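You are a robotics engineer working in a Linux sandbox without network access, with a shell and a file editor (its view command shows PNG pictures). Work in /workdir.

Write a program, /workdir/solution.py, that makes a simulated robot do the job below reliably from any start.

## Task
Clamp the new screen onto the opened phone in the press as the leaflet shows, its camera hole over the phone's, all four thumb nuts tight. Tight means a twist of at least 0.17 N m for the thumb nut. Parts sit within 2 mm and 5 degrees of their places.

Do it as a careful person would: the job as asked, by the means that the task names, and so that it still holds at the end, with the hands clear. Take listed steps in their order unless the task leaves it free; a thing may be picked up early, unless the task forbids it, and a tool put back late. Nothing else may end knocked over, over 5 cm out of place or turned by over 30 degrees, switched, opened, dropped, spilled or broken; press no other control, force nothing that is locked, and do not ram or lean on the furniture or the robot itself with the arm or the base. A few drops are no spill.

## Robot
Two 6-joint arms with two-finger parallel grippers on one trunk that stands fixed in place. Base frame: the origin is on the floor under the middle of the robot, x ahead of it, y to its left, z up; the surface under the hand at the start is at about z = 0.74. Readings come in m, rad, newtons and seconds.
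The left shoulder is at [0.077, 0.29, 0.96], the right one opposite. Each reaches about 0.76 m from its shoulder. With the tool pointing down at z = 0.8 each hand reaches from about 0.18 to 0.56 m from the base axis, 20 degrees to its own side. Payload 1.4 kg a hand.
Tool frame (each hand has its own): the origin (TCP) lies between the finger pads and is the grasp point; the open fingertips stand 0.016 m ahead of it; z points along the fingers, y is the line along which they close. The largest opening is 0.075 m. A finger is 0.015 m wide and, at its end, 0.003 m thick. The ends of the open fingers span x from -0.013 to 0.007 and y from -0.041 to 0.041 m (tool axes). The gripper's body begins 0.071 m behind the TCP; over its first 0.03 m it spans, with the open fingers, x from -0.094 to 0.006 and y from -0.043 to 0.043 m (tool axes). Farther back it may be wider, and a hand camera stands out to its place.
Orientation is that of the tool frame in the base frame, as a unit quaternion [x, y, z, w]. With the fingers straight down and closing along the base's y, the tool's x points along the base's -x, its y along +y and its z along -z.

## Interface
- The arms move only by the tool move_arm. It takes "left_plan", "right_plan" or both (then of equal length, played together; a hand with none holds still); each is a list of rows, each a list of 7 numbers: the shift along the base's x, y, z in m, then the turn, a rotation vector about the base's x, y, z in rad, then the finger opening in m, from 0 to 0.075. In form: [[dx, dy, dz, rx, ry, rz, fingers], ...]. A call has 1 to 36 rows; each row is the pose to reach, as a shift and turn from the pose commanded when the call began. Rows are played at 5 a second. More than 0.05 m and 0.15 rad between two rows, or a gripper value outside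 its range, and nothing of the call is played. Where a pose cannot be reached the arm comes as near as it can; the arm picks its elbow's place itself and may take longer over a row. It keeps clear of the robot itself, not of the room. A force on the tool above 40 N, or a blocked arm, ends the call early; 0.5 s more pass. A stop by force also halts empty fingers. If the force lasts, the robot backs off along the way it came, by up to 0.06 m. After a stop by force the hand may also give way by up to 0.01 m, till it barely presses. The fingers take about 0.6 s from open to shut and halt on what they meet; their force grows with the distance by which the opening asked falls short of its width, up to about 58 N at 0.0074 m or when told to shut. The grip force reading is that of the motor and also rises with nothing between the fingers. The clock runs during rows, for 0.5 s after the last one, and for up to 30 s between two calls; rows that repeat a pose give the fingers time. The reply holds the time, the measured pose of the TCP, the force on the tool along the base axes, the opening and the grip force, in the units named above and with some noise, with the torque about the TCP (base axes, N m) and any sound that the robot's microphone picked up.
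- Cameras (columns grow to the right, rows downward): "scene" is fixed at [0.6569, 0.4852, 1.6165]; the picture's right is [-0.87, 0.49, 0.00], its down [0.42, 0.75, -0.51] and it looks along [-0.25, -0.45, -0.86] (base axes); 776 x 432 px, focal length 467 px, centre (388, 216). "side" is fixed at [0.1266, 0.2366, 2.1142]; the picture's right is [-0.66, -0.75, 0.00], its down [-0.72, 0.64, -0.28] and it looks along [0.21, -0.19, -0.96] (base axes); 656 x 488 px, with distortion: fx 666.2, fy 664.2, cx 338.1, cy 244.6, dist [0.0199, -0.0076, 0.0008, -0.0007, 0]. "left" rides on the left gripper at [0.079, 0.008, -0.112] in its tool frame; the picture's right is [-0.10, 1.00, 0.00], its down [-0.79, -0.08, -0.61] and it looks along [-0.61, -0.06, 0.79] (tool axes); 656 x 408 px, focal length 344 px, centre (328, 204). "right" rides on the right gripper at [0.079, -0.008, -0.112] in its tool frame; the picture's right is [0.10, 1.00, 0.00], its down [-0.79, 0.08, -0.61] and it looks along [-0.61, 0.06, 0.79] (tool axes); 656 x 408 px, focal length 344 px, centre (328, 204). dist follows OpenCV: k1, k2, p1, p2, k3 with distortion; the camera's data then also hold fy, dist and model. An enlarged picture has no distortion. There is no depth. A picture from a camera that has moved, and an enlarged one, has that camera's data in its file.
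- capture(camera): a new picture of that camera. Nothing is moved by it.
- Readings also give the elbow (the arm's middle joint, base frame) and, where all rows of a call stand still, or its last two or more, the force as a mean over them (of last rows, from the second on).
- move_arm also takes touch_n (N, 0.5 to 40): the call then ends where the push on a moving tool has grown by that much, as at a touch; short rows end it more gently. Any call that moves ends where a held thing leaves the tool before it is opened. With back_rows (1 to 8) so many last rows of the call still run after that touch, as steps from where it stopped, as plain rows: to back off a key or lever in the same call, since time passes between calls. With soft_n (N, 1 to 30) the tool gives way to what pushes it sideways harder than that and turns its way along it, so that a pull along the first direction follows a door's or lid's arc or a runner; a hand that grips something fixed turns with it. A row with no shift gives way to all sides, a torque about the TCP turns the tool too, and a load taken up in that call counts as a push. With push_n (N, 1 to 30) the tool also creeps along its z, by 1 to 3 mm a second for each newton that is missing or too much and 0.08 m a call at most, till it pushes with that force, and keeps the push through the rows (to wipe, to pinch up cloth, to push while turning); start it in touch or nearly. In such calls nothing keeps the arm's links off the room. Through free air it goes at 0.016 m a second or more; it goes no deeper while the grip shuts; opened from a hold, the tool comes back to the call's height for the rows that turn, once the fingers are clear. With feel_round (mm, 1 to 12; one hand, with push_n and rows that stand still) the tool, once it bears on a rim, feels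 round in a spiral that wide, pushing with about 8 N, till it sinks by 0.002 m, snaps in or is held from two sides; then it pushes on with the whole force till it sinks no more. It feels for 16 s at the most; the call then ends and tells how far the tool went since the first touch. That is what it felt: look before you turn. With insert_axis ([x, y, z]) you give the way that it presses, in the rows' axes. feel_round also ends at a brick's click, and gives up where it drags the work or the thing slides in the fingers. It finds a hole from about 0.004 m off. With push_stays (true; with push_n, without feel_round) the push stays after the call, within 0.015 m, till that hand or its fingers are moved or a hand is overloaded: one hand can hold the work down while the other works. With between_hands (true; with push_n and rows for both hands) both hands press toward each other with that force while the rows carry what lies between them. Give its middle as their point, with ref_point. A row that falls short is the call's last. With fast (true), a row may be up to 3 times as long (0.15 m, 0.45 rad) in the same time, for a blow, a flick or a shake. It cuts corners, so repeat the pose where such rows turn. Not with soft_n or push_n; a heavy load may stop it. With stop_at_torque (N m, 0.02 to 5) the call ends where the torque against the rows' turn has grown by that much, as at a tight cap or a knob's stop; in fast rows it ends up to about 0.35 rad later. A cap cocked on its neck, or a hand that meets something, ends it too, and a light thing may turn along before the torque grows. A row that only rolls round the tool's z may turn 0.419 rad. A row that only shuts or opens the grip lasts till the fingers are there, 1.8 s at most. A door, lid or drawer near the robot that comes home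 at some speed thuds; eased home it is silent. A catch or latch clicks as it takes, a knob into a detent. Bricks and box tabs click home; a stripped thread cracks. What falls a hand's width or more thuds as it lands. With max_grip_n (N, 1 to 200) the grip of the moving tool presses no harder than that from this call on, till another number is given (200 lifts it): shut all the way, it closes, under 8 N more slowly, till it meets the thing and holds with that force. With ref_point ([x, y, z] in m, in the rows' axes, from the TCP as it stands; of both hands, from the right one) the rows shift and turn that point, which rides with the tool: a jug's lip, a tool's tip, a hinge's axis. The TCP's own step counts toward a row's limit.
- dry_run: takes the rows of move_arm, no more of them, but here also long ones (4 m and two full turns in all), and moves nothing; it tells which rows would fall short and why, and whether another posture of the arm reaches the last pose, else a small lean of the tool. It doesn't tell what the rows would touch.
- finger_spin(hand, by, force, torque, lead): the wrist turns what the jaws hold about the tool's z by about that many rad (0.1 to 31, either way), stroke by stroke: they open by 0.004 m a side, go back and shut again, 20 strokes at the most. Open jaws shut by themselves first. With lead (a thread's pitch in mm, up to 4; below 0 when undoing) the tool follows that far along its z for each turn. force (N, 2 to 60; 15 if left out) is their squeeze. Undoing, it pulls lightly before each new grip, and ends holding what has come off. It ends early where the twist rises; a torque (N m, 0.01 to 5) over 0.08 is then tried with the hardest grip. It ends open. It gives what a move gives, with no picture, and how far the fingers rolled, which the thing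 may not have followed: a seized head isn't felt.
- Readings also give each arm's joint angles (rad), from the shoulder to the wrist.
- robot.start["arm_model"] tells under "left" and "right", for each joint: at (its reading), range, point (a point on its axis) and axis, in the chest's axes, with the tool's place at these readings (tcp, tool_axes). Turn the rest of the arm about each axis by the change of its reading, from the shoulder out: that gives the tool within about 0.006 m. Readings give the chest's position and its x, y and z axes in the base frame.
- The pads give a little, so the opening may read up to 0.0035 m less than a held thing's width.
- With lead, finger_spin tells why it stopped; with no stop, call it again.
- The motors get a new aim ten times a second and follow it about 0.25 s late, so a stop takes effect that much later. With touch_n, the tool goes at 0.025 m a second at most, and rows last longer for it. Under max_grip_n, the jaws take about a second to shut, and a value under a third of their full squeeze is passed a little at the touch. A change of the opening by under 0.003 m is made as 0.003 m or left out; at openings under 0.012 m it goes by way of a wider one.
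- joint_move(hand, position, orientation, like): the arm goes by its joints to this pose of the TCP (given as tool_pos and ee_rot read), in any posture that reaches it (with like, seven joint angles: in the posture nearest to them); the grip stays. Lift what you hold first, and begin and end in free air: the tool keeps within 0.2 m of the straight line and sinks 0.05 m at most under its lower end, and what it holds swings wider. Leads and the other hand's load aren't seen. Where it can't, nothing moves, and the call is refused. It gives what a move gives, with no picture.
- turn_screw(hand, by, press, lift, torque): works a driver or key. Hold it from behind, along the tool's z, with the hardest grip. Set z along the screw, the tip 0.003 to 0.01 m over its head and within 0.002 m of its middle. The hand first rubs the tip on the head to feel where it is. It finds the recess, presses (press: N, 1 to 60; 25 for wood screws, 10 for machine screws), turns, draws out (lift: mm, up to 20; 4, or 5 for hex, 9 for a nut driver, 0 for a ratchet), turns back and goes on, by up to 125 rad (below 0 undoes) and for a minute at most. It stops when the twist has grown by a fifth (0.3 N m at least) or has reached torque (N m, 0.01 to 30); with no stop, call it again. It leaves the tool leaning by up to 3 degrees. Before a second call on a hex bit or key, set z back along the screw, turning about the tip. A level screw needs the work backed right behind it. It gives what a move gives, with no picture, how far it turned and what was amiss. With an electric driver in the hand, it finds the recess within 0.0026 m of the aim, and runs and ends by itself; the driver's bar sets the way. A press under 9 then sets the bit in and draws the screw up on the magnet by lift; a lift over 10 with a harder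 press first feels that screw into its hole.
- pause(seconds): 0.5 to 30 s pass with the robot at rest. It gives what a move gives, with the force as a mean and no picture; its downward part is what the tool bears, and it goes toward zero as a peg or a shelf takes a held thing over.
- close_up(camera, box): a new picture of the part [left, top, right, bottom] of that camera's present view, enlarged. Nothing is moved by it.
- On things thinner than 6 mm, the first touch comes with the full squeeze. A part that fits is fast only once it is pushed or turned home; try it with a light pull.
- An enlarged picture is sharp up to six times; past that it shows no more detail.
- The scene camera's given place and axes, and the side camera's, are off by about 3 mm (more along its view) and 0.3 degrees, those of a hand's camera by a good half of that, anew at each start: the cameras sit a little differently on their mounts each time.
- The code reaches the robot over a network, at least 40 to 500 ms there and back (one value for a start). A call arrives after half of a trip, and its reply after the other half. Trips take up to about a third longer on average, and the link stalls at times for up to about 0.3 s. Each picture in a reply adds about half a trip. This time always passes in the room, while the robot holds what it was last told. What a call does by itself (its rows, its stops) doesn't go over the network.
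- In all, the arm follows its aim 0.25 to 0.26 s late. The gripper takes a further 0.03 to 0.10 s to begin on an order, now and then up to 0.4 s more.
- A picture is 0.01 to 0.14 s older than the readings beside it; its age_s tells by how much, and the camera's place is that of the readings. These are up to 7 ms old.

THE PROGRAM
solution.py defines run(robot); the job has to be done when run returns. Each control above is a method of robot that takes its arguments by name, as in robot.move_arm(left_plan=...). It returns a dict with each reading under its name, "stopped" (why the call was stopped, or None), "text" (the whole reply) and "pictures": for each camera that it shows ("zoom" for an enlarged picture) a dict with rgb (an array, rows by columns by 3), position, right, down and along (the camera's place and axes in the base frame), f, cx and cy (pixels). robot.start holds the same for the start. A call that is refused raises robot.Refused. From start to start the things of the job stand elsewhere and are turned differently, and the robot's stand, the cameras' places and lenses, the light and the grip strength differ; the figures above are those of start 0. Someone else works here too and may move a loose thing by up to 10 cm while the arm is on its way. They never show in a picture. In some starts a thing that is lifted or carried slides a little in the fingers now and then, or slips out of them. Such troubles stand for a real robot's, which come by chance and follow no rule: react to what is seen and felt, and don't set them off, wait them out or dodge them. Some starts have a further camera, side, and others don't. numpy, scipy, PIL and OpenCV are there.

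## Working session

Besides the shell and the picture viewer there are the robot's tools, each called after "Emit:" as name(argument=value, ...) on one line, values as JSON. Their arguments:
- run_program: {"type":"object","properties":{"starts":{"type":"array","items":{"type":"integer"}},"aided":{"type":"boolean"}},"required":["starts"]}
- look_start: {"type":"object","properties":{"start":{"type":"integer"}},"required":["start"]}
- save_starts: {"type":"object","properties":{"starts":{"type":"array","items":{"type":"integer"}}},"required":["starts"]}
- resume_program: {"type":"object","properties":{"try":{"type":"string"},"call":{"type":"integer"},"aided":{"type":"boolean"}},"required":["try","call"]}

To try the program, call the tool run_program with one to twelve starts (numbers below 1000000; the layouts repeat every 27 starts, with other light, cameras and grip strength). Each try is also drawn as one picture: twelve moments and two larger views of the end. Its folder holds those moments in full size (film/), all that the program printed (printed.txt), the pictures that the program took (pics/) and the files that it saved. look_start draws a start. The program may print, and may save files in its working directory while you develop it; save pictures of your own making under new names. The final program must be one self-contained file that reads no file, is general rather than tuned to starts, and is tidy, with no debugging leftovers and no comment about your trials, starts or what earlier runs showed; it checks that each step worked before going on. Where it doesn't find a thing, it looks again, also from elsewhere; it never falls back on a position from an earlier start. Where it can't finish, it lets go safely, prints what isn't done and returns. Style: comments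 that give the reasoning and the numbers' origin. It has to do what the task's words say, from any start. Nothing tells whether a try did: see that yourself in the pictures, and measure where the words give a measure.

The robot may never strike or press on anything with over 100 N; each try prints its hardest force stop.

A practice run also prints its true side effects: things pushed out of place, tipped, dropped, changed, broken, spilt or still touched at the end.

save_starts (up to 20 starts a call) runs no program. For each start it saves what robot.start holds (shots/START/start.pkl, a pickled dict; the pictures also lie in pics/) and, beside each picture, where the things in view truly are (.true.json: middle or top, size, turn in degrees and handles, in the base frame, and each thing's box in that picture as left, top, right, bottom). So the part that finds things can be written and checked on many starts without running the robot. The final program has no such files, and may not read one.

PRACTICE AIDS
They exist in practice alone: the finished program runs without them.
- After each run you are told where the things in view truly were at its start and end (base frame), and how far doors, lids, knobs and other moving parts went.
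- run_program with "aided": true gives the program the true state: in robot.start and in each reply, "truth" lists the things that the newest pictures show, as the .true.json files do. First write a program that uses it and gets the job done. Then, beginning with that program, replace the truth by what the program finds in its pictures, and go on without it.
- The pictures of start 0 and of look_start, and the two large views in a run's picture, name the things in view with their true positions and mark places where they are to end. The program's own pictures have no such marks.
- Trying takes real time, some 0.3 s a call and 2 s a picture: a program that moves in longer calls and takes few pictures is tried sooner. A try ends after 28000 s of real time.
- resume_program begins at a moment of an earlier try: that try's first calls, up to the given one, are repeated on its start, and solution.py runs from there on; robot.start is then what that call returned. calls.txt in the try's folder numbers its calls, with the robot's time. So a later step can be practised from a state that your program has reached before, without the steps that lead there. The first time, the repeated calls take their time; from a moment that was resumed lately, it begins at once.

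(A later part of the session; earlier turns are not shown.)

```bash
cd /workdir; cat src/a_geometry.py src/b_models.py
```

```text
"""Clamps a new screen onto an opened phone in the screen press.

The leaflet's order is: red pad, phone, screen, clear plate, four thumb nuts, with both camera holes at the
end of the bed that is away from the robot.

The arms are soft and their readings are off by millimetres and degrees, while the bed's guides leave half a
millimetre.  So nothing is done by dead reckoning: the outlines of small 3-D models are fitted to the pictures,
which tells where the fingers, the held part and the bed are relative to each other, and the arm is moved by
the difference.  Lengths are in metres, except in the models and where MM is written.
"""
from collections import Counter

import cv2
import numpy as np
from scipy.spatial import ConvexHull
from scipy.spatial.transform import Rotation

MM = 1e-3
DEG = np.pi / 180
TABLE = 0.74


class Trouble(Exception):
    """A step did not work out; the caller may look again and repeat it."""


# ---------------------------------------------------------------------------------------------------- poses

def turn(vector):
    return cv2.Rodrigues(np.array(vector, float))[0]


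def unturn(matrix):
    return Rotation.from_matrix(matrix).as_rotvec()


def wrap(angle, period=2 * np.pi):
    return (angle + period / 2) % period - period / 2


class Pose:
    """A place p and axes R.  Small changes are 6-vectors: a shift, then a turn about p, both in base axes."""

    def __init__(self, p=(0, 0, 0), R=None):
        self.p = np.array(p, float)
        self.R = np.eye(3) if R is None else R

    def __matmul__(self, other):
        return Pose(self.p + self.R @ other.p, self.R @ other.R)

    def __call__(self, points):
        return np.asarray(points) @ self.R.T + self.p

    def inv(self):
        return Pose(-self.R.T @ self.p, self.R.T)

    def moved(self, change):
        return Pose(self.p + change[:3], turn(change[3:]) @ self.R)

    def minus(self, other):
        return np.r_[self.p - other.p, unturn(self.R @ other.R.T)]

    def raised(self, height):
        return Pose(self.p + [0, 0, height], self.R)

    @property
    def yaw(self):
        return np.arctan2(self.R[1, 0], self.R[0, 0])

    @property
    def heading(self):
        """The level direction square to y: for a tool, the way in which its fingers lean."""
        return np.arctan2(-self.R[0, 1], self.R[1, 1])

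    @property
    def tilt(self):
        return np.arccos(np.clip(self.R[2, 2], -1, 1))


def flat(x, y, z, yaw=0.0):
    return Pose([x, y, z], turn([0, 0, yaw]))


def spread(shift, angle, axes=None):
    """Square root of a pose's covariance, from standard deviations in mm and degrees along the given axes."""
    sizes = np.diag(np.r_[np.ones(3) * shift * MM, np.ones(3) * angle * DEG])
    return sizes if axes is None else np.kron(np.eye(2), axes) @ sizes


# --------------------------------------------------------------------------------------------------- models

# What tells the inside of a thing from what is around it: weights on the step in log R, G, B across its
# outline, divided by a typical step.  Steps in the logarithm do not depend on a camera's gain or colour cast.
# Of several rows the best one counts.
LIGHT, YELLOW = np.array([1, 1, 1]) / .75, np.array([.6, .4, -1]) / .40
CUES = {
    'red': [np.array([1, -1.4, .4]) / .60],             # weighted so that gold and white are near zero
    'light': [LIGHT],
    'dark': [-LIGHT],
    'white': [LIGHT, np.array([1, -.6, -.4]) / .30],    # in the shade it is only less green or blue than the ground
    'gold': [YELLOW],
    'brass': [YELLOW, LIGHT / 2],                       # in glare it is white
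    'green': [np.array([-1, 1, 0]) / .30],
    'grey': [np.array([.6, -1, .4]) / .10],             # against the green mat
    'blue': [np.array([0, -1, 1]) / .25],
    'clear': [np.array([1, .3, -.3]) / .12],            # the plate is a thin milky veil
    'any': None,                                        # steel mirrors whatever is near
}


class Solid:
    """A convex solid.  With a cue its outline is looked for in pictures; if opaque it hides other outlines, and
    if opaque or `hard` it is in the hand's way."""

    def __init__(self, points, cue=None, opaque=True, hard=False, weight=1.0):
        self.points, self.opaque, self.hard, self.weight = np.array(points) * MM, opaque, opaque or hard, weight
        self.low, self.high = self.points.min(0), self.points.max(0)
        self.cue = list(CUES).index(cue) if cue else None
        self.centre = self.points.mean(0)
        self.radius = np.linalg.norm(self.points - self.centre, axis=1).max()
        hull = ConvexHull(self.points)
        self.triangles, self.planes = self.points[hull.simplices], np.unique(hull.equations.round(7), axis=0)
        edges = [(np.delete(hull.simplices[i], k), hull.equations[[i, j]])
                 for i, others in enumerate(hull.neighbors) for k, j in enumerate(others)
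                 if i < j and hull.equations[i, :3] @ hull.equations[j, :3] < 1 - 1e-7]
        self.edges = self.points[np.array([ends for ends, _ in edges])]
        self.edge_faces = np.array([faces for _, faces in edges])

    def distance(self, points):
        """How far points lie outside the solid (a little too small near its edges)."""
        return (points @ self.planes[:, :3].T + self.planes[:, 3]).max(1)

    def entry(self, origin, rays):
        """How far along each ray it enters the solid; infinite where it misses."""
        slope = rays @ self.planes[:, :3].T
        with np.errstate(divide='ignore', invalid='ignore'):
            t = -(self.planes[:, :3] @ origin + self.planes[:, 3]) / slope
        enter = np.where(slope < 0, t, -np.inf).max(1)
        leave = np.where(slope > 0, t, np.inf).min(1)
        return np.where((enter < leave) & (leave > 0), enter, np.inf)


def skin(solids, spacing):
    """Points about `spacing` apart all over the solids."""
    points = []
    for a, b, c in np.vstack([solid.triangles for solid in solids]):
        n = int(np.linalg.norm([b - a, c - a, c - b], axis=1).max() / spacing) + 1
        points += [a + (i * (b - a) + j * (c - a)) / n for i in range(n + 1) for j in range(n + 1 - i)]
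    points = np.array(points)
    return points[np.unique(np.rint(points / spacing * [1, 2, 1]), axis=0, return_index=True)[1]]


def slab(length, width, low, high, corner=0.0, bevel=0.0, at=(0, 0), **looks):
    """A box with rounded corners and bevelled rims."""
    arc = np.linspace(0, 1, 7 if corner > 2 else 3) if corner else np.array([.5])
    levels = [(low, bevel), (low + bevel, 0), (high - bevel, 0), (high, bevel)] if bevel else [(low, 0), (high, 0)]
    points = []
    for z, inset in levels:
        r = max(corner - inset, 0.01)
        for k, (sx, sy) in enumerate([(1, 1), (-1, 1), (-1, -1), (1, -1)]):
            points += [[at[0] + sx * (length / 2 - inset - r) + r * np.cos(a),
                        at[1] + sy * (width / 2 - inset - r) + r * np.sin(a), z] for a in np.pi / 2 * (k + arc)]
    return Solid(points, **looks)


def disc(diameter, low, high, bevel=0.0, **more):
    return slab(diameter + .01, diameter + .01, low, high, diameter / 2, bevel, **more)


def patch(length, width, z, **more):
    return slab(length, width, z, z + .05, opaque=False, **more)


def spot(diameter, z, **more):
    return disc(diameter, z, z + .05, opaque=False, **more)


def pad(width):
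    return [slab(125.7, width, 0, 8, 4.8, .5, cue='red')]


def tray(length, width):
    """The blue outline, the floor, and the four sides of the rim."""
    rims = [slab(length - 14, 5, 0, 11, at=(0, s * (width / 2 - 2.5))) for s in (1, -1)]
    rims += [slab(5, width - 14, 0, 11, at=(s * (length / 2 - 2.5), 0)) for s in (1, -1)]
    return [slab(length, width, 0, 11, 11, 1, cue='blue', opaque=False, weight=.5), slab(length - 8, width - 8, 0, 4)] + rims


# Sizes in mm, as measured in enlarged pictures.  Each model has its origin in the middle of its underside and
# x along its length, toward the camera hole where it has one.
RIM = 11 * MM
CORNERS = [(1, 1), (-1, -1), (1, -1), (-1, 1)]
STUDS = [(42 * sx, 50 * sy) for sx, sy in CORNERS]       # in crosswise order
MODELS = {
    'bed': [slab(166, 132, 2, 14, 7, 1, cue='grey')]
    + [disc(5.7, 14, 45, at=at, cue='any') for at in STUDS]
    + [disc(5.85, 45, 58, .6, at=at, cue='any') for at in STUDS]
    + [slab(16.8, 4, 14, 33.8, .9, .6, at=(59.0 * sx, 32.4 * sy), cue='light') for sx, sy in CORNERS]
    + [slab(4, 16.8, 14, 33.8, .9, .6, at=(65.4 * sx, 26.0 * sy), cue='light') for sx, sy in CORNERS],
    'pad': pad(59.6),
    'phone': [slab(125.6, 59, 0, 9, 4.5, .7, cue='gold', weight=.4),
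              patch(116.1, 50.6, 9, corner=3, cue='light'),
              patch(58.5, 42.3, 9, at=(-12.2, 0), cue='dark'),
              patch(24.3, 42.3, 9, at=(33, 0), cue='green'),
              patch(8.5, 22.2, 9, at=(-50.6, 0), cue='brass'),
              spot(8.9, 9, at=(51.5, 0), cue='dark')],
    'screen': [slab(125.9, 59.9, 0, 3, 5, .4, cue='white'),
               patch(93.7, 51.4, 3, at=(-.7, 0), cue='dark'),
               spot(8.9, 3, at=(52.6, 0), cue='dark', weight=4)],      # the hole alone tells the ends apart
    'plate': [slab(51.7, 13.7, 12, 36, 1.2, .8, cue='dark', weight=2),         # the handle; the rest hardly shows
              slab(131.7, 123.8, 0, 12, opaque=False, hard=True),
              patch(131.7, 123.8, 11.8, cue='clear', weight=.5),
              patch(118, 54, 4, cue='clear', weight=.15)]
    + [spot(7.6, 11.8, at=at, cue='any') for at in STUDS],
    'nut': [disc(23.6, 4.4, 15, .4, cue='brass'), disc(12.6, 0, 4.4, .4, cue='brass', weight=.5),
            spot(8, 15, cue='dark'), spot(8, -.05, cue='dark')],
    'parts tray': tray(220, 226),
    # One half of this tray has a low block, which hardly shows; so both halves are taken to have it.
    'phone tray': tray(200, 226) + [slab(116, 50, 4, 11, at=(0, y), opaque=False, hard=True) for y in (45, -45)],
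}

# Heights over the table.
GUIDE_TOP, STUD_TOP = 33.8 * MM, 58 * MM
LEVELS = {'pad': 14 * MM, 'phone': 22 * MM, 'screen': 31 * MM, 'plate': 34 * MM}     # undersides, in the leaflet's order
NUT_SET_ON, NUT_DOWN, PITCH = 52 * MM, 46 * MM, 1 * MM       # a nut's underside before and after its six turns
```

```bash
cd /workdir; cat src/c_vision.py
```

```text
# --------------------------------------------------------------------------------------------------- vision

class Body:
    """Solids with a pose.  If `doubt` is given, fit() may move it that far from `prior`."""

    def __init__(self, solids, pose, doubt=None):
        self.solids = solids
        self.expect(pose, doubt)

    def expect(self, pose, doubt=None):
        self.pose, self.prior, self.doubt = pose, pose, doubt


class Rider:
    """Solids that move with another body, as the fingers do with the hand."""
    doubt = None

    def __init__(self, solids, carrier, offset=Pose()):
        self.solids, self.carrier, self.offset = solids, carrier, offset

    @property
    def pose(self):
        return self.carrier.pose @ self.offset


def given_pose(picture):
    """The camera's pose as the robot tells it; the axes come rounded and are made square again."""
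    u, _, vt = np.linalg.svd(np.array([picture['right'], picture['down'], picture['along']], float).T)
    return Pose(picture['position'], u @ vt)


class View:
    """A picture from the camera `name`, which sits at `lens` on the body `mount`."""

    def __init__(self, picture, mount, lens=Pose(), name=None):
        self.rgb = np.ascontiguousarray(picture['rgb'], np.float32)
        self.size = np.array(self.rgb.shape[1::-1])
        self.f = float(picture['f'])
        self.centre = np.array([picture['cx'], picture['cy']]) - .5       # pixel k covers k to k + 1
        self.mount, self.lens, self.name = mount, lens, name

    @property
    def pose(self):
        return self.mount.pose @ self.lens

    def project(self, points):
        local = self.pose.inv()(points)
        depth = np.maximum(local[..., 2], 1e-3)
        return local[..., :2] / depth[..., None] * self.f + self.centre, depth

    def rays(self, pixels):
        xy = (np.asarray(pixels) - self.centre) / self.f
        return np.concatenate([xy, np.ones_like(xy[..., :1])], -1) @ self.pose.R.T

    def slopes(self, points, directions, pivot):
        """How far the points' pixels move along `directions` for a small change of pose about `pivot`."""
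        pixels, depth = self.project(points)
        slope = np.c_[directions * self.f, ((self.centre - pixels) * directions).sum(1)] / depth[:, None]
        slope = slope @ self.pose.R.T
        return np.c_[slope, np.cross(points - pivot, slope)]

    def levelled(self, low, high, z, pixel):
        """The picture as if the camera looked straight down: there a thing looks the same wherever it lies."""
        eye = self.pose.p
        f = (eye[2] - z) / pixel
        size = np.ceil((np.array(high) - low) / pixel).astype(int)
        picture = {'rgb': np.zeros((size[1], size[0], 3)), 'f': f,
                   'cx': (eye[0] - low[0]) / pixel, 'cy': (high[1] - eye[1]) / pixel}
        level = View(picture, Body([], Pose(eye, np.diag([1., -1, -1]))))
        source, depth = self.project(eye + level.rays(np.dstack(np.meshgrid(*map(np.arange, size)))))
        blur = max(0.4 * pixel * self.f / (np.median(depth) * (eye[2] - z)), 0.1)
        level.rgb = cv2.remap(cv2.GaussianBlur(self.rgb, (0, 0), blur), source.astype(np.float32), None,
                              cv2.INTER_LINEAR, borderMode=cv2.BORDER_REPLICATE)
        return level


class Outline:
    """Points on the outlines of some bodies that a view should show, with their outward normals."""

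    def __init__(self, view, bodies, hiding=(), spacing=4.0):
        self.view, self.bodies = view, bodies
        self.keep(np.concatenate([self.trace(b, s, spacing) for b, body in enumerate(bodies)
                                  for s, solid in enumerate(body.solids) if solid.cue is not None]))
        self.whole = self.weight.sum()
        pixels, depth = view.project(self.points())
        self.keep(self.table[(depth > .02) & (pixels > 2).all(1) & (pixels < view.size - 3).all(1)])
        self.keep(self.table[self.unhidden(list(bodies) + list(hiding))])

    def keep(self, table):
        self.table, self.local, self.weight = table, table[:, :3], table[:, 5]
        self.normal = table[:, 3:5] / np.maximum(np.linalg.norm(table[:, 3:5], axis=1, keepdims=True), 1e-12)
        self.body, self.solid, self.cue = table[:, 6:9].T.astype(int)

    def trace(self, b, s, spacing):
        """A solid's outline consists of the edges between a face turned toward the camera and one turned away."""
        pose, solid, eye = self.bodies[b].pose, self.bodies[b].solids[s], self.view.pose
        origin = pose.inv()(eye.p)
        front = solid.edge_faces[..., :3] @ origin + solid.edge_faces[..., 3] > 0
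        first, second = (solid.edges[front[:, 0] != front[:, 1]] - origin).transpose(1, 0, 2)
        normal = np.cross(first, second)
        normal *= -np.sign(normal @ (solid.centre - origin))[:, None]
        seen_length = np.arctan2(np.linalg.norm(normal, axis=1), (first * second).sum(1)) * self.view.f
        run = np.r_[0, np.cumsum(seen_length)]
        along = np.arange(min(spacing, run[-1]) / 2, run[-1], spacing)
        k = np.searchsorted(run, along, side='right') - 1
        points = origin + first[k] + ((along - run[k]) / seen_length[k])[:, None] * (second - first)[k]
        return np.c_[points, normal[k] @ pose.R.T @ eye.R[:, :2], np.tile([solid.weight, b, s, solid.cue], (len(k), 1))]

    def unhidden(self, bodies):
        """False for points behind or within 3 px of something nearer, or in front of something of the same colour."""
        eye = self.view.pose.p
        pixels, depth = self.view.project(self.points())
        rays = [self.view.rays(pixels + aside * self.normal) for aside in (.3, 3)]
        unit = rays[0] / np.linalg.norm(rays[0], axis=1, keepdims=True)
        shown = np.ones(len(depth), bool)
        for b, body in enumerate(bodies):
            pose = body.pose
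            origin, own = pose.inv()(eye), self.body == b
            # A ray 3 px beside a point may meet the face that the point lies on somewhat earlier.
            limit = depth - .7 * MM - 12 * depth / self.view.f * own
            for s, solid in enumerate(body.solids):
                if not solid.opaque:
                    continue
                toward = pose(solid.centre) - eye
                near = shown & (toward @ toward - (unit @ toward) ** 2 < (1.2 * solid.radius) ** 2)
                near &= ~(own & (self.solid == s))
                if near.any():
                    entry = np.minimum(*(solid.entry(origin, ray[near] @ pose.R) for ray in rays))
                    shown[near] = (entry >= limit[near]) & ~((self.cue[near] == solid.cue) & np.isfinite(entry))
        return shown

    def points(self):
        points = np.zeros_like(self.local)
        for b, body in enumerate(self.bodies):
            points[self.body == b] = body.pose(self.local[self.body == b])
        return points

    def scan(self, reach):
        """Notes the colour steps within `reach` px across the outline: where they are and how well they suit."""
        self.start = self.view.project(self.points())[0]
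        steps = np.arange(-reach, reach + 1)
        self.place = self.step = self.score = np.zeros((len(self.start), len(steps)))
        if not len(self.start):
            return
        lines = self.start[:, None] + np.arange(-reach - 2, reach + 3)[:, None] * self.normal[:, None]
        tangent = self.normal[:, None, ::-1] * [1, -1]
        colour = np.mean([cv2.remap(self.view.rgb, (lines + k * tangent).astype(np.float32), None, cv2.INTER_LINEAR,
                                    borderMode=cv2.BORDER_REPLICATE) for k in (-1.3, 0, 1.3)], 0)

        def at(values, offset):
            return values[:, 2 + offset:2 + offset + len(steps)]

        log = np.log(colour + 12)           # the offset keeps the grain in black from counting as steps
        step = (at(log, -1) + at(log, -2) - at(log, 1) - at(log, 2)) / 2
        self.step = np.linalg.norm(step, axis=2) / .35
        for k, cue in enumerate(CUES.values()):
            if cue is not None:
                self.step[self.cue == k] = (step[self.cue == k] @ np.transpose(cue)).max(-1)
        before, here, after = (np.linalg.norm(at(colour, k + 1) - at(colour, k - 1), axis=2) for k in (-1, 0, 1))
        peak = (here >= before) & (here > after) & (here > 4)
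        self.place = steps + peak * .5 * (before - after) / np.minimum(before - 2 * here + after, -1e-6)
        self.score = peak * np.tanh(np.maximum(self.step, 0))

    def gaps(self):
        pixels = self.view.project(self.points())[0]
        return self.place - ((pixels - self.start) * self.normal).sum(1)[:, None]

    def match(self, width):
        """Each point's distance to its likeliest edge, and the trust in that edge (0 to 1)."""
        gap = self.gaps()
        trust = self.score / (1 + (gap / width) ** 2) ** 2
        best = np.arange(len(gap)), trust.argmax(1)
        return gap[best], trust[best]

    def sides_shown(self):
        """For each point, whether its side shows (0 to 1).  A side is the points of a solid that face one way.

        It shows if most of them lie on a step, even a faint one; clutter gives strong steps at a few points."""
        hits = np.clip(2 * np.where(abs(self.gaps()) < 1.5, self.step, 0).max(1), 0, 1)
        ways = np.rint(np.arctan2(self.normal[:, 1], self.normal[:, 0]) / (np.pi / 4)).astype(int) % 8
        sides = (self.body * 32 + self.solid) * 8 + ways
        return np.clip((np.bincount(sides, hits)[sides] / np.bincount(sides)[sides] - .35) / .4, 0, 1)

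    def weights(self, bodies):
        return self.weight * np.array([body in bodies for body in self.bodies])[self.body]


def support(outline, bodies, width=2.0):
    """How closely the bodies' outlines lie on strong edges (0 to 1); a few points alone count for little."""
    weights = outline.weights(bodies)
    return weights @ outline.match(width)[1] / (weights.sum() + 6)


def presence(outline, bodies, least=0):
    """The share of the bodies' outlines that shows at all, reckoned from `least` points at the least."""
    weights = outline.weights(bodies) * ~np.isin(outline.cue, [list(CUES).index(faint) for faint in ('clear', 'any')])
    return weights @ outline.sides_shown() / max(weights.sum() + 4, least)


def fit(view, bodies, hiding=(), widths=(6, 3, 1.5), spacing=4.0):
    """Moves the doubtful bodies and camera till the outlines lie on the picture's edges (Gauss-Newton).

    Each of `widths` is one round, in which edges much farther off than that many pixels are ignored."""
    free = [body for body in dict.fromkeys(list(bodies) + [view.mount]) if body.doubt is not None]
    slots = {body: slice(6 * i, 6 * i + 6) for i, body in enumerate(free)}
    for width in widths:
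        outline = Outline(view, bodies, hiding, spacing)
        outline.scan(int(2.5 * width) + 2)
        for _ in range(5 if free else 0):
            points, (gap, trust) = outline.points(), outline.match(width)
            slopes = np.zeros((len(gap), 6 * len(free)))
            for b, body in enumerate(bodies):
                if body in slots:
                    own = outline.body == b
                    slopes[own, slots[body]] = view.slopes(points[own], outline.normal[own], body.pose.p)
            if view.mount in slots:
                slopes[:, slots[view.mount]] = -view.slopes(points, outline.normal, view.mount.pose.p)
            weighted = slopes.T * (trust * outline.weight / (width ** 2 + 1))
            normal, pull = weighted @ slopes, weighted @ gap
            for body, slot in slots.items():
                stiffness = np.linalg.inv(body.doubt @ body.doubt.T)
                normal[slot, slot] += stiffness
                pull[slot] += stiffness @ body.prior.minus(body.pose)
            covariance = np.linalg.inv(normal)
            for body, slot in slots.items():
                body.pose, body.covariance = body.pose.moved(covariance[slot] @ pull), covariance[slot, slot]
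    return outline


class EdgeMaps(dict):
    """For each cue and each of 16 directions: how much every pixel of a shrunk view looks like such an edge."""

    def __init__(self, view, scale, border):
        small = cv2.resize(view.rgb, None, fx=scale, fy=scale, interpolation=cv2.INTER_AREA)
        self.log, self.scale, self.border = np.log(cv2.GaussianBlur(small, (0, 0), .6) + 12), scale, border

    def __missing__(self, key):
        likes = np.zeros((16,) + self.log.shape[:2], np.float32)
        for row in list(CUES.values())[key[0]] or [LIGHT, -LIGHT]:
            channel = self.log @ np.float32(row)
            gx, gy = cv2.Sobel(channel, -1, 1, 0), cv2.Sobel(channel, -1, 0, 1)
            size = np.hypot(gx, gy) + 1e-6
            strength = np.tanh(size / 3.5)      # Sobel gives about 3.5 for a soft step of 1
            for like, angle in zip(likes, np.float32(np.arange(16) * np.pi / 8)):
                facing = np.maximum(-(gx * np.cos(angle) + gy * np.sin(angle)) / size, 0)
                np.maximum(like, strength * np.square(np.square(facing)), out=like)
        for k, like in enumerate(likes):
            self[key[0], k] = np.pad(cv2.blur(cv2.dilate(like, np.ones((2, 2))), (2, 2), anchor=(0, 0)), self.border)
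        return self[key]

    def votes(self, outline, pixels, reach):
        """The outline's mean likeness when drawn at `pixels`, for every shift up to `reach` (x, y)."""
        rx, ry = reach
        total = np.zeros((2 * ry + 1, 2 * rx + 1), np.float32)
        places = np.rint((pixels + .5) * self.scale - .5).astype(int) + self.border
        bins = np.rint(np.arctan2(outline.normal[:, 1], outline.normal[:, 0]) / (np.pi / 8)).astype(int) % 16
        for (x, y), k, cue, weight in zip(places, bins, outline.cue, outline.weight):
            part = self[cue, k][max(y - ry, 0):y + ry + 1, max(x - rx, 0):x + rx + 1]
            if part.shape == total.shape:
                cv2.scaleAdd(part, weight, total, total)
        return total / outline.weight.sum()


def seek(view, mover, bodies, hiding=(), scale=.5, draws=200):
    """Finds `mover`, which is the one body or else the view's mount, from farther off than fit() can.

    Poses drawn from its doubt are slid over the shrunk picture, and the best few are fitted."""
    outline = Outline(view, bodies, hiding)
    if len(outline.table) < 8:
        return
    outline.keep(outline.table[::len(outline.table) // 130 + 1])
    home, drawn, shifts = view.project(outline.points())[0], [], []
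    for draw in np.random.default_rng(0).normal(size=(draws, 6)) * np.linspace(0, 1.4, draws)[:, None] ** .5:
        mover.pose = mover.prior.moved(mover.doubt @ draw)
        pixels = view.project(outline.points())[0]
        shifts.append((pixels - home).mean(0))
        drawn.append((mover.pose, pixels - shifts[-1]))
    reach = np.clip(np.ceil(3 * np.std(shifts, 0) * scale).astype(int) + 2, 3, 40)
    maps, guesses = EdgeMaps(view, scale, 2 * reach.max()), []
    for pose, pixels in drawn:
        _, best, _, where = cv2.minMaxLoc(maps.votes(outline, pixels, reach))
        guesses.append((best, pose, pixels + (where - reach) / scale))
    tried, results, movable = [], [], list(dict.fromkeys([mover] + list(bodies)))
    for _, pose, targets in sorted(guesses, key=lambda guess: -guess[0])[:draws // 4]:
        if len(tried) < 5 and all(np.abs(targets - other).mean() * scale > 1.2 for other in tried):
            tried.append(targets)
            for body in movable:
                body.pose = body.prior
            mover.pose = pose
            drag(mover, outline, targets)
            merit = support(fit(view, bodies, hiding, (2 / scale, 1 / scale), 3 / scale), bodies, 1 / scale)
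            surprise = np.linalg.solve(mover.doubt, mover.pose.minus(mover.prior))       # in standard deviations
            results.append((merit - .003 * surprise @ surprise, [body.pose for body in movable]))
    for body, pose in zip(movable, max(results, key=lambda result: result[0])[1]):
        body.pose = pose


def drag(mover, outline, targets):
    """Gives `mover` the likeliest pose that brings the outline's points near the target pixels."""
    view, stiffness = outline.view, np.linalg.inv(mover.doubt @ mover.doubt.T)
    for _ in range(3):
        points = outline.points()
        slopes = np.vstack([view.slopes(points, np.tile(axis, (len(points), 1)), mover.pose.p) for axis in np.eye(2)])
        slopes *= -1 if mover is view.mount else 1
        gaps = (targets - view.project(points)[0]).T.ravel()
        weighted = slopes.T * 10 / len(points)
        pull = weighted @ gaps + stiffness @ mover.prior.minus(mover.pose)
        mover.pose = mover.pose.moved(np.linalg.solve(weighted @ slopes + stiffness, pull))


def sweep(view, solids, low, high, z, period, count, pixel=2 * MM):
    """The likeliest poses of a thing that lies flat at height z between the corners `low` and `high`.

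    It looks the same after a turn by `period`."""
    size = max(np.linalg.norm(solid.points[:, :2], axis=1).max() for solid in solids)
    middle, reach = (np.array(low) + high) / 2, np.ceil((np.array(high) - low) / 2 / pixel).astype(int)
    level = view.levelled(np.array(low) - 1.3 * size, np.array(high) + 1.3 * size, z + 8 * MM, pixel)
    maps, found = EdgeMaps(level, 1, 4), []
    for yaw in np.arange(0, period + 1e-9, 2.5 * pixel / size):       # the far corner moves 2.5 px a step
        outline = Outline(level, [Body(solids, flat(*middle, z, yaw))], spacing=np.clip(size / pixel / 10, 1, 5))
        votes = maps.votes(outline, level.project(outline.points())[0], reach)
        for _ in range(count if period == 0 else 3):
            _, best, _, where = cv2.minMaxLoc(votes)
            found.append((best, flat(*middle + (where - reach) * [pixel, -pixel], z, yaw)))
            cv2.circle(votes, where, int(max(12 * MM, .25 * size) / pixel), 0, -1)
    poses = []
    for _, pose in sorted(found, key=lambda entry: -entry[0]):
        near = [other for other in poses if np.linalg.norm(pose.p - other.p) < .7 * size]
        if len(poses) < count and len(near) < 2 and all(np.linalg.norm(pose.p - other.p) > max(8 * MM, .2 * size)
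                                                        or abs(wrap(pose.yaw - other.yaw, period + 1e-9)) > 12 * DEG for other in near):
            poses.append(pose)
    return poses
```

```bash
cd /workdir; cat src/d_arm.py
```

```text
# ----------------------------------------------------------------------------------------------------- arms

# The links as robot.start["arm_model"] gives them.  The joints are counted here as: swing about the vertical,
# upper arm from the vertical, elbow, wrist pitch, wrist yaw, roll.
SHOULDER, SHOULDER_AHEAD = np.array([.06, .30, 0]), .02      # from the chest; the right one is mirrored
UPPER_ARM, FOREARM, FOREARM_BEND, WRIST = .264, np.hypot(.245, .06), np.arctan2(.06, .245), .074
HAND = np.array([.044, 0, .1663])                            # from the wrist's yaw axis to the TCP, tool axes
DOWN = np.diag([-1., 1, -1])                                 # fingers straight down, closing along y
# The joints' ranges.  The elbow is straight at 0.24 rad, but near there a millimetre of reach takes a large turn.
LOWEST = np.array([-1.5, -1.5, .50, -1.53, -1.53, -2.05])
HIGHEST = np.array([1.5, 2.0, 3.0, 1.53, 1.53, 2.05])
# A link stays behind its motor by the gear's play, and the motor behind its aim because of friction.  These are
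# the lags that slow moves to and fro show in the readings and in the hand's pictures, in rad.
PLAY = np.array([2.6, 1, 0, 0, .9, .5]) * 1e-3
LAG = np.array([4.7, 17.5, 8, 5.7, 7.5, 8]) * 1e-3 + PLAY
STIFFNESS = np.array([80, 80, 80, 10, 10, 10])               # N m per rad: a newton bends the arm by 3 to 6 mm
# Frequencies of waves from which any error can be built that changes smoothly over about 0.7 rad of the joints.
WAVES = np.random.default_rng(0).normal(size=(6, 24)) / .7
SIGHT = turn([0, -34 * DEG, 0])                              # tool axes turned so that z runs from the camera to the TCP
WIDE_OPEN = 75 * MM
FINGERTIP, HALF_TIP = 15 * MM, 6 * MM                        # the tip's flat end: how far ahead, half its width


def leaning(yaw, lean):
    """Tool axes with the fingers leaning from straight down toward the heading `yaw`."""
    return turn([0, 0, yaw]) @ turn([0, -lean, 0]) @ DOWN


def fingers(opening, cue=None):
    """The two fingers, each as its tip and its root, as measured in the hand cameras' pictures."""
    # Cross-sections: z, then x of the front and back edge, then the thickness at the front and back edge.
    sections = [(14.8, -5.7, 5.9, 2.2, 2.8), (-10, -25.6, 5.3, 3, 7.7), (-60, -66, 11, 6, 28)]
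    return [Solid([(x, side * (opening / MM / 2 + y), z) for z, front, back, thin, thick in sections[k:k + 2]
                   for x, y in [(front, 0), (front, thin), (back, 0), (back, thick)]], cue=None if k else cue)
            for side in (1, -1) for k in (0, 1)]


GRIPPER_BODY = [slab(106, 128, -100, -58, at=(-41, 0))]
HAND_CAMERA = [slab(32, 42, -136, -104, at=(85, 0))]
FINGER_SKIN, BODY_SKIN = skin(fingers(2 * MM), 4 * MM), skin(GRIPPER_BODY + HAND_CAMERA, 9 * MM)


def hand_skin(opening):
    """Points all over the hand, in the tool's frame."""
    return np.vstack([FINGER_SKIN + np.sign(FINGER_SKIN) * [0, opening / 2 - MM, 0], BODY_SKIN])


class Arm:
    """One arm.  Poses that it is given are true ones; it learns from its camera how they differ from its readings."""

    def __init__(self, robot, hand):
        self.robot, self.hand, self.side = robot, hand, 1 if hand == 'left' else -1
        self.base = np.array(robot.start['chest position']) + SHOULDER * [1, self.side, 1]
        self.motors, self.slack = None, np.zeros(6)
        self.note(robot.start)
        self.aim, self.opening, self.told_opening = self.read, WIDE_OPEN, WIDE_OPEN
        self.sag, self.yielding = np.zeros(6), np.zeros(6)
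        self.given_lens = self.lens = self.read.inv() @ given_pose(robot.start['pictures'][hand])
        count = self.causes(self.read).shape[1]
        self.belief, self.doubt, self.latest = np.zeros(count), np.eye(count), np.zeros(6)
        self.load = self.grip = None        # the thing in the fingers, and its pose in the tool's frame

    def note(self, reply):
        """Takes in the readings; the pose is corrected for the play, which follows from how the motors moved."""
        told = Pose(reply[self.hand + '_tool_pos'], Rotation.from_quat(reply[self.hand + '_ee_rot']).as_matrix())
        before, self.motors = self.motors, self.joints(told)
        if before is not None:
            self.slack = np.clip(self.slack + before - self.motors, -PLAY, PLAY)
        self.read = told.moved(self.pose_at(self.motors + self.slack).minus(self.pose_at(self.motors)))
        self.width = reply[self.hand + '_gripper_width']
        self.force, self.torque = np.array(reply[self.hand + '_ft_force']), np.array(reply[self.hand + '_ft_torque'])

    # Kinematics, in terms of the readings.

    def joints(self, pose):
        """The joint angles for a tool pose or an array of them; what is too far off is drawn toward the shoulder."""
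        x, y, z = np.moveaxis(pose.p - pose.R @ HAND - self.base, -1, 0)
        swing, axes = np.arctan2(y, x), pose.R @ DOWN
        ahead = np.cos(swing) * axes[..., 0, 2] + np.sin(swing) * axes[..., 1, 2]
        across = np.cos(swing)[..., None] * axes[..., 1, :] - np.sin(swing)[..., None] * axes[..., 0, :]
        pitch = np.arctan2(ahead, axes[..., 2, 2])
        r, h = np.hypot(x, y) - SHOULDER_AHEAD + WRIST * np.sin(pitch), z + WRIST * np.cos(pitch)
        bend = np.arccos(np.clip((r * r + h * h - UPPER_ARM ** 2 - FOREARM ** 2) / (2 * UPPER_ARM * FOREARM), -1, .985))
        upper = np.arctan2(r, h) - np.arctan2(FOREARM * np.sin(bend), UPPER_ARM + FOREARM * np.cos(bend))
        return np.stack([swing, upper, bend + FOREARM_BEND, pitch + np.pi - upper - bend - FOREARM_BEND,
                         -np.arcsin(np.clip(across[..., 2], -1, 1)), np.arctan2(across[..., 0], across[..., 1])], -1)

    def pose_at(self, joints):
        swing, upper, elbow, wrist, yaw, roll = joints
        fore, pitch = upper + elbow - FOREARM_BEND, upper + elbow + wrist - np.pi
        r = SHOULDER_AHEAD + UPPER_ARM * np.sin(upper) + FOREARM * np.sin(fore) - WRIST * np.sin(pitch)
        h = UPPER_ARM * np.cos(upper) + FOREARM * np.cos(fore) - WRIST * np.cos(pitch)
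        R = turn([0, 0, swing]) @ turn([0, pitch, 0]) @ turn([yaw, 0, 0]) @ turn([0, 0, roll]) @ DOWN
        return Pose(self.base + [r * np.cos(swing), r * np.sin(swing), h] + R @ HAND, R)

    def strain(self, read):
        """How ill a pose suits fine work: near 0 with a bent elbow, 3 at the limit of reach, infinite beyond."""
        joints = self.joints(read)
        slack = np.minimum(joints - LOWEST, HIGHEST - joints).min(-1)
        return np.where(slack > 0, 2 * np.exp((LOWEST[2] - joints[..., 2]) / .25) + 2.5 * np.exp(-slack / .08), np.inf)

    # The difference between the true pose and the reading, learnt with a Kalman filter.

    def causes(self, read):
        """How unknowns of size one make up that difference at a reading.

        One part is fixed in the room (it includes the scene camera's error, up to 20 mm on the table), one turns
        with the tool, and one changes with the posture.  Together they are "some mm and 2 to 6 degrees"."""
        phases = self.joints(read) @ WAVES
        posture = np.r_[np.cos(phases), np.sin(phases)] / np.sqrt(len(phases))
        return np.hstack([spread(np.array([9, 9, 4]), 1.5), spread(3, 1.8, read.R), np.kron(posture, spread(3.5, 1))])

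    def learn(self, true, covariance):
        """Takes in a sighting of the true pose.  What it leaves unexplained (play, load) holds till the next long move."""
        causes, error = self.causes(self.read), true.minus(self.read)
        noise = 4 * covariance + spread(1.2, .3) ** 2
        gain = np.linalg.solve(causes @ self.doubt @ causes.T + noise, causes @ self.doubt).T
        self.belief = self.belief + gain @ (error - causes @ self.belief)
        self.doubt = self.doubt - gain @ causes @ self.doubt
        self.latest = error - causes @ self.belief

    @property
    def pose(self):
        return self.read.moved(self.causes(self.read) @ self.belief + self.latest)

    def reading_for(self, pose):
        read = pose
        for _ in range(2):
            read = pose.moved(-self.causes(read) @ self.belief - self.latest)
        return read

    # Motion.

    def play(self, aims, **options):
        """Plays aims (in terms of the readings) as rows, in as many calls as that takes.

        Returns False where the torque asked for in the options has ended it."""
        steps = [self.aim] * 2 * (self.opening != self.told_opening)      # rows that stand still wait for the fingers
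        self.told_opening, speed = self.opening, 3 if options.get('fast') else 1
        for before, aim in zip([self.aim] + aims, aims):
            change = aim.minus(before) / speed
            count = int(max(np.linalg.norm(change[:3]) / .049, np.linalg.norm(change[3:]) / .147)) + 1
            steps += [before.moved(change * speed * (k + 1) / count) for k in range(count)]
        for k in range(0, len(steps), 36):
            rows = [[*map(float, aim.minus(self.aim)), float(self.opening)] for aim in steps[k:k + 36]]
            reply = self.robot.move_arm(**{self.hand + '_plan': rows}, **options)
            self.note(reply)
            self.aim = steps[k + len(rows) - 1]
            if reply['stopped']:
                self.aim = self.read            # after a stop the robot holds the pose that it got to
                if 'stop_at_torque' in options and 'torque' in reply['stopped']:
                    return False
                raise Trouble(f'the {self.hand} arm stopped: {reply["stopped"]}')
            if 'out of reach' in reply['text']:
                # The robot has chosen some pose nearby.  The next rows count from that, so it is given a known one.
                self.aim = self.pose_at(self.joints(self.read) + self.sag)
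                self.note(self.robot.joint_move(hand=self.hand, position=self.aim.p.tolist(),
                                                orientation=Rotation.from_matrix(self.aim.R).as_quat().tolist(),
                                                like=list(reply[self.hand + '_joint angles'])))
        return True

    def slopes(self, joints):
        """How the tool's pose changes with each joint."""
        pose = self.pose_at(joints)
        return np.array([self.pose_at(joints + nudge).minus(pose) / 1e-5 for nudge in 1e-5 * np.eye(6)])

    def steer(self, targets, push=None, learning=.4, **options):
        """Takes the joints through the targets, with each aim ahead of its target by the joint's lag.

        For a `push` (a force at the TCP) the aims go farther, by as much as the joints will yield to it.
        In free air, what remains of a joint's miss is sag, and `learning` of it is made up for from then on."""
        before = self.yielding * (push is not None)
        self.yielding = np.zeros(6) if push is None else self.slopes(targets[-1])[:, :3] @ push / STIFFNESS
        path = np.array([self.joints(self.read)] + targets) + np.linspace(before, self.yielding, len(targets) + 1)
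        ways = np.tanh(np.diff(path, axis=0) / .0015)
        aims = np.clip(path[1:] + LAG * ways + self.sag, LOWEST - [0, 0, .2, 0, 0, 0], HIGHEST)
        whole = self.play([self.pose_at(joints) for joints in aims], **options)
        if push is None:
            miss, stuck = targets[-1] - self.joints(self.read), LAG * (1 - abs(ways[-1]))
            self.sag = np.clip(self.sag + learning * (miss - np.clip(miss, -stuck, stuck)), -.06, .06)
        return whole

    def line(self, start, end, step):
        """Poses from `start` to `end`, about `step` apart at the most and closer near the ends.

        They go round the shoulder, and heading and tilt change separately, so that a held part stays level."""
        def parts(pose):
            x, y, z = pose.p - self.base
            swing, tilt = np.arctan2(y, x), unturn(turn([0, 0, -pose.heading]) @ pose.R @ DOWN)
            return np.r_[swing, np.hypot(x, y), z, wrap(pose.heading - swing), tilt]

        def whole(swing, radius, z, heading, *tilt):
            return Pose(self.base + [radius * np.cos(swing), radius * np.sin(swing), z],
                        turn([0, 0, swing + heading]) @ turn(tilt) @ DOWN)

        first, change = parts(start), parts(end) - parts(start)
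        # A turn counts as the way of a point 0.2 m from its axis.
        count = int(1.3 * max(np.linalg.norm(end.p - start.p), .2 * np.linalg.norm(change[3:])) / step) + 1
        shares = np.arange(1, count + 1) / count
        return [whole(*first + change * share) for share in shares - np.sin(2 * np.pi * shares) / 18]

    def move(self, *poses, step=.03, push=None, **options):
        reads = [self.read] + [self.reading_for(pose) for pose in poses]
        return self.steer([np.clip(self.joints(read), LOWEST - .1, HIGHEST) for start, end in zip(reads, reads[1:])
                           for read in self.line(start, end, step)], push, **options)

    def settle(self, pose, within, rise=.7):
        """Corrects the pose till the reading is `within` that distance; an error in height counts `rise` times.

        Each correction scatters by up to a millimetre, so this is repeated till one is good enough."""
        goal, weights, sag = self.reading_for(pose), np.array([1, 1, rise, .06, .06, .1]), self.sag
        for _ in range(8):
            miss, joints = weights * goal.minus(self.read), self.joints(self.read)
            if np.linalg.norm(miss) < within:
                break
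            # Small corrections go to the wrist: the swing has play, and shoulder and elbow stick most.
            slopes, reluctance = weights * self.slopes(joints), np.diag([.04, .06, .06, .02, .01, .01]) ** 2
            self.steer([joints + np.linalg.solve(slopes @ slopes.T + reluctance, slopes @ miss)], learning=.6)
        self.sag = sag + .3 * (self.sag - sag)          # most of what was made up for here was scatter

    def touch_down(self, pose):
        """Lowers the tool to a pose where it meets something, and presses lightly.  True if it got there."""
        self.move(pose, step=.004, push=np.zeros(3))
        for force in (1.5, 3):
            self.move(pose, push=np.array([0, 0, -force]))
            if self.pose.p[2] < pose.p[2] + 1 * MM:
                break
        return self.pose.p[2] < pose.p[2] + 2 * MM

    def jiggle(self, pose):
        """Presses lightly down while pushing and twisting to all sides, for a part that hangs on an edge."""
        for k in range(6):
            aside = np.array([np.cos(2.5 * k), np.sin(2.5 * k)])
            self.move(pose.moved(np.r_[MM * aside, 0, 0, 0, (-1) ** k * DEG]), push=np.r_[1.2 * aside, -1.5])

    def wait(self):
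        """Lets the hand come to rest: after a quick move it swings for another 0.3 s."""
        self.note(self.robot.pause(seconds=.5))

    def set_fingers(self, opening, force=None):
        self.opening = min(opening, WIDE_OPEN)
        self.play([self.aim], **({'max_grip_n': force} if force else {}))

    @property
    def rest(self):
        """The arm folded away to its own side, where it hides nothing from a camera above the table."""
        heading = self.side * 45 * DEG
        return Pose([*self.base[:2] + .19 * np.array([np.cos(heading), np.sin(heading)]), TABLE + .16], leaning(heading, 0))
```

```bash
cd /workdir; cat src/e_bench.py
```

```text
# ------------------------------------------------------------------------------------------------ the bench

# The turn after which each thing looks the same (0: any turn).
PERIOD = {'bed': np.pi, 'pad': np.pi, 'plate': np.pi, 'phone': 2 * np.pi, 'screen': 2 * np.pi, 'nut': 0,
          'parts tray': np.pi, 'phone tray': np.pi}
COUNTS = {'bed': 1, 'parts tray': 1, 'phone tray': 1, 'screen': 1, 'phone': 1, 'pad': 1, 'plate': 1, 'nut': 4}
RIVALS = {'screen': 'phone', 'parts tray': 'phone tray', 'phone tray': 'parts tray'}     # look-alikes
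WORK_AREA = (.20, -.55), (.74, .55)       # the part of the table that the arms can work on
# The share of its outline that has to show for a thing to count as found anywhere, and as seen where it is
# expected.  A thing in full view gives 0.8 to 1; the best match in clutter gives up to 0.7.
FOUND, SEEN = .75, .60

# How a thing may lie: its lift off the ground (mm), the doubts in its place (mm) and turn (degrees), the draws
# that a search needs for them, and a handicap, since with more freedom a fit is always a little better.
LIES = {'standing': (0, (4, 4, .2), (.1, .1, 3), 60, 0),
        'flat': (0, (4, 4, 1.5), (1, 1, 3), 60, 0),
        'propped': (8, (4, 4, 7), (5, 5, 3), 120, .08),
        'leaning': (20, (10, 10, 12), (22, 22, 7), 1500, .12),
        'tumbled': (0, (4, 4, 3), (12, 12, 15), 16, .06)}


class Thing(Body):
    def __init__(self, kind, pose):
        super().__init__(MODELS[kind], pose)
        self.kind, self.seat = kind, pose if kind == 'bed' else None      # the seat is its pose once it is in the press
        self.low = np.min([solid.low for solid in self.solids], 0)
        self.high = np.max([solid.high for solid in self.solids], 0)

    @property
    def askew(self):
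        """Whether it has fallen so that it leans or lies wrong way up; on the phone the screen may tilt by 12 degrees."""
        return self.pose.tilt > 15 * DEG

    def loosen(self, shift, angle):
        """Lets fit() move the thing that far (mm, degrees) on its support."""
        if self.kind == 'bed':              # all else is measured from it
            return self.expect(self.pose)
        if self.seat:                       # guides and studs hold it there, but a nut goes down as it is turned
            rise = shift if self.kind == 'nut' else .2
            return self.expect(self.seat, spread(np.array([.4, .4, rise]), np.array([.1, .1, .2])))
        yaw = .01 if self.kind == 'nut' else angle
        if self.askew:
            return self.expect(self.pose, spread(shift, np.array([2 * angle, 2 * angle, yaw]), self.pose.R))
        # Trays and nuts stand flat; the flat parts may lie on an edge or on each other.
        rise, tilt = (.3, .1) if self.kind in ('nut', 'parts tray', 'phone tray') else (.7 * shift, angle)
        self.expect(self.pose, spread(np.array([shift, shift, rise]), np.array([tilt, tilt, yaw])))


class Bench:
    """What is known of the things on the table, and the ways of looking at them."""

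    def __init__(self, robot):
        self.robot, self.things = robot, []
        self.upset = set()                  # the kinds of which one may have fallen
        self.arms = [Arm(robot, 'left'), Arm(robot, 'right')]
        self.scene_camera = Body([], given_pose(robot.start['pictures']['scene']))

    def all(self, kind):
        return [thing for thing in self.things if thing.kind == kind]

    def seated(self, kind):
        return [thing for thing in self.all(kind) if thing.seat]

    def loose(self, kind):
        for thing in self.all(kind):
            if not thing.seat:
                return thing
        raise Trouble(f'no camera shows a loose {kind}')

    def resting(self):
        return [thing for thing in self.things if all(thing is not arm.load for arm in self.arms)]

    @property
    def bed(self):
        if not self.all('bed'):
            raise Trouble('no camera shows the press')
        return self.all('bed')[0]

    def zoom(self, view, points, margin, most):
        """A new picture of the part of a view that holds the points, enlarged `most` times at the most."""
        pixels = np.clip(view.project(points)[0], 0, view.size)
        half = view.size / 2 * np.clip(((np.ptp(pixels, axis=0) + 2 * margin) / view.size).max(), 1 / most, 1)
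        middle = np.clip((pixels.min(0) + pixels.max(0)) / 2, half, view.size - half)
        box = [float(edge) for edge in (*(middle - half), *(middle + half))]
        return View(self.robot.close_up(camera=view.name, box=box)['pictures']['zoom'], view.mount, view.lens)

    # Finding things anywhere on the table.

    def scene_view(self):
        return View(self.robot.capture(camera='scene')['pictures']['scene'], self.scene_camera, name='scene')

    def hand_view(self, arm):
        picture = self.robot.capture(camera=arm.hand)['pictures'][arm.hand]
        return View(picture, Body([], arm.pose), arm.lens, arm.hand)

    def enlarge(self, view, kind, pose):
        """A new, enlarged picture of where a thing may lie."""
        radius = max(solid.radius for solid in MODELS[kind]) + .02
        ring = pose.p + radius * np.array([[np.cos(a), np.sin(a), 0] for a in np.arange(8) * np.pi / 4])
        return self.zoom(view, np.vstack([ring, ring + [0, 0, .03]]), 0, 6 if view.name == 'scene' else 2)

    def floor(self, eye, point):
        """The height at which the line of sight through a point meets the mat, a tray's floor or the press."""
        ray = np.array([point - eye])
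        hits = [solid.entry(thing.pose.inv()(eye), ray @ thing.pose.R)[0] for thing in self.things for solid in thing.solids
                if (thing.seat or 'tray' in thing.kind) and solid.hard and min((solid.high - solid.low)[:2]) > .055]
        return max(TABLE, eye[2] + ray[0, 2] * min(hits, default=np.inf))

    def judge(self, view, kind, guess, lie):
        """Fits a thing that seems to be at `guess` and to lie in one of the LIES; returns the merit (0 to 2), and the thing."""
        lift, shift, angle, draws, handicap = LIES[lie]
        eye, sight = view.pose.p, guess.p - view.pose.p
        lowest = min(guess(solid.points)[:, 2].min() for solid in MODELS[kind])
        z = TABLE if kind == 'bed' or 'tray' in kind else self.floor(eye, guess.p) + lift * MM + guess.p[2] - lowest
        thing = Thing(kind, Pose(eye + sight * (z - eye[2]) / sight[2], guess.R))
        thing.expect(thing.pose, spread(np.array(shift), np.array(angle)))
        pixel = np.linalg.norm(sight) / view.f
        # The screen is drawn 1 % nearer, so that it hides the phone under it even if its height is misjudged.
        others = [Body(other.solids, Pose(other.pose.p + .01 * (eye - other.pose.p) * (other.kind == 'screen'), other.pose.R))
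                  for other in self.resting() if 'tray' not in other.kind]
        seek(view, thing, [thing], others, min(pixel / (1.2 * MM), 1), draws)
        outline = fit(view, [thing], others, (3, 1.5))
        thing.presence = presence(outline, [thing], outline.whole / 3 * (kind != 'plate'))
        return thing.presence + support(outline, [thing]) - handicap, thing

    def identify(self, view, kind, guess):
        """The best that judge() gives for the ways in which a thing may be turned and lie."""
        turns = (0, np.pi) if PERIOD[kind] > np.pi else (0, np.pi / 2) if 'tray' in kind else (0,)
        guesses = [guess @ flat(0, 0, 0, yaw) for yaw in turns]
        lies = ['propped'] + ['flat'] * (kind != 'screen') if kind in LEVELS else ['standing']
        results = [self.judge(view, kind, pose, lie) for pose in guesses for lie in lies]
        if kind in self.upset and kind == 'nut':
            centre = Pose([0, 0, 9 * MM])
            for tilt, headings in [(180, 1), (135, 8), (90, 8), (45, 8)]:
                results += [self.judge(view, kind, guess @ centre @ flat(0, 0, 0, 2 * np.pi * k / headings)
                                       @ Pose(R=turn([0, tilt * DEG, 0])) @ centre.inv(), 'tumbled') for k in range(headings)]
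        elif kind in self.upset and max(merit for merit, _ in results) < 1.6:
            results += [self.judge(view, kind, pose, 'leaning') for pose in guesses]
        return max(results, key=lambda result: result[0])

    def find(self, view, kind):
        """Searches a view for the missing things of a kind, and checks each guess in an enlarged picture."""
        def wanted(point):
            taken = [(thing, .02) for thing in self.all(kind)]
            if kind == 'plate' and not self.seated('screen'):       # the phone's battery and board look like its handle
                taken += [(thing, .05) for thing in self.all('phone')]
            sight = (point - view.pose.p) / np.linalg.norm(point - view.pose.p)
            return kind in self.missing() and all(np.linalg.norm(np.cross(sight, thing.pose.p - point)) > near
                                                  for thing, near in taken)

        z, doubtful = TABLE + {'screen': 11, 'bed': 0, 'parts tray': 0, 'phone tray': 0}.get(kind, 4) * MM, []
        for guess in sweep(view, MODELS[kind], *WORK_AREA, z, PERIOD[kind], COUNTS[kind] + 3):
            if wanted(guess.p):
                near = self.enlarge(view, kind, guess)
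                merit, thing = self.identify(near, kind, guess)
                if thing.presence < FOUND or kind in RIVALS and self.identify(near, RIVALS[kind], thing.pose)[0] > merit:
                    continue
                if merit > 1.5 and thing.presence > .85:
                    self.admit(near, thing)
                else:
                    doubtful.append((merit, near, thing))
        for _, near, thing in sorted(doubtful, key=lambda entry: -entry[0]):
            if wanted(thing.pose.p):
                self.admit(near, thing)

    def admit(self, view, thing):
        if thing.kind == 'bed':
            # A camera's place is least certain along its view; the bed's size in the picture corrects that.
            view.mount.expect(view.mount.pose, spread(np.array([.01, .01, 6]), .001, view.pose.R))
            fit(view, [thing], self.resting(), (3, 1.5))
            view.mount.doubt = None
            # Both of the bed's ends look alike; the leaflet has the camera holes at the far one.
            thing = Thing('bed', flat(*thing.pose.p[:2], TABLE, wrap(thing.pose.yaw, np.pi)))
        self.things.append(thing)

    def follow_bed(self, view):
        """The bed stands loose too: if it has been pushed, what is in it has gone along."""
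        old = self.bed
        self.things.remove(old)
        self.find(view, 'bed')
        self.things += [old] * ('bed' in self.missing())
        for thing in self.things:
            if thing.seat and thing is not self.bed:
                thing.pose = thing.seat = self.bed.pose @ old.pose.inv() @ thing.seat

    def missing(self):
        return [kind for kind, count in COUNTS.items() if len(self.all(kind)) < count]

    def survey(self, view):
        for kind in self.missing():
            self.find(view, kind)

    def is_seated(self, view, thing):
        """Whether a view shows a part where it belongs in the press."""
        thing.loosen(1.5, .7)
        others = [other for other in self.things if other is not thing]
        return presence(fit(self.enlarge(view, thing.kind, thing.seat), [thing], others), [thing]) > FOUND

    # Seeing where a hand is.

    def calibrate(self, arm):
        """Measures where the hand's camera sits, which is told only to 2 mm, from the fingertips in its picture."""
        picture = self.robot.close_up(camera=arm.hand, box=[164, 90, 492, 294])['pictures']['zoom']
        camera = Body([], arm.given_lens, spread(2.5, .15))
        view, tips = View(picture, camera), Body(fingers(WIDE_OPEN, 'dark'), Pose())
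        seek(view, camera, [tips], draws=60)
        if support(fit(view, [tips], (), (3, 1.5, 1.5), 2), [tips]) > .4:
            arm.lens = camera.pose

    def look(self, arm, target=None, focus=(), wide=1):
        """Takes a picture from the hand and fits the held part, the hand itself and the things around it.

        The picture is enlarged on the things in `focus`.  The target is sought over a wider range than the
        others, and everything `wide` times as far as usual.  Returns the things that show."""
        arm.wait()
        if arm.load:
            arm.load.pose = arm.pose @ arm.grip
        if focus:
            whole = View(self.robot.start['pictures'][arm.hand], Body([], arm.pose), arm.lens, arm.hand)
            view = self.zoom(whole, np.vstack([thing.pose(solid.points) for thing in focus for solid in thing.solids]), 45, 2)
        else:
            view = self.hand_view(arm)
        hand, scale = view.mount, 200 / view.f          # searches run on pictures shrunk to a focal length of 200 px
        hiding, shown = [Rider(fingers(arm.width) + GRIPPER_BODY, hand)], []
        if arm.load:
            # The fingers fix the part sideways; it can slide between them and pivot about their line.  They hide
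            # a nut's width, which alone would tell its distance, so that stays as it was grasped.
            slide = np.array([2.5 * wide, .6, .1 if arm.load.kind == 'nut' else 2.5 * wide])
            arm.load.expect(hand.pose @ arm.grip, spread(slide, np.array([1, 3, 1]) * wide, hand.pose.R @ SIGHT))
            seek(view, arm.load, [arm.load], hiding, scale, 100 * wide)
            if presence(fit(view, [arm.load], hiding, (3, 1.5, 1.5)), [arm.load]) > SEEN:
                arm.grip, shown = hand.pose.inv() @ arm.load.pose, [arm.load]
            hiding.append(Rider(arm.load.solids, hand, arm.grip))
        things = [thing for thing in self.resting() if np.linalg.norm(thing.pose.p - hand.pose.p) < .40]
        if things:
            causes = arm.causes(arm.read)
            doubt = wide * np.linalg.cholesky(causes @ arm.doubt @ causes.T + spread(1.5, .4) ** 2)
            hand.expect(hand.pose, doubt)
            for thing in things:
                thing.loosen(1.5, .7)
            seek(view, hand, things, hiding, scale, 200 * wide)
            if target:
                hand.doubt = None
                target.loosen(4 * wide, 2.5 * wide)
                seek(view, target, [target], hiding + [thing for thing in things if thing is not target], scale, 100 * wide)
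                hand.doubt = doubt
            outline = fit(view, things, hiding, (4, 2, 1.5))
            if support(outline, things) > .35:          # one thing alone may fit by chance, but not all together
                arm.learn(hand.pose, hand.covariance)
                shown += [thing for thing in things if presence(outline, [thing]) > SEEN]
        for thing in things:
            if thing not in shown:
                thing.pose = thing.prior
        if arm.load:
            arm.load.pose = arm.pose @ arm.grip
        return shown
```

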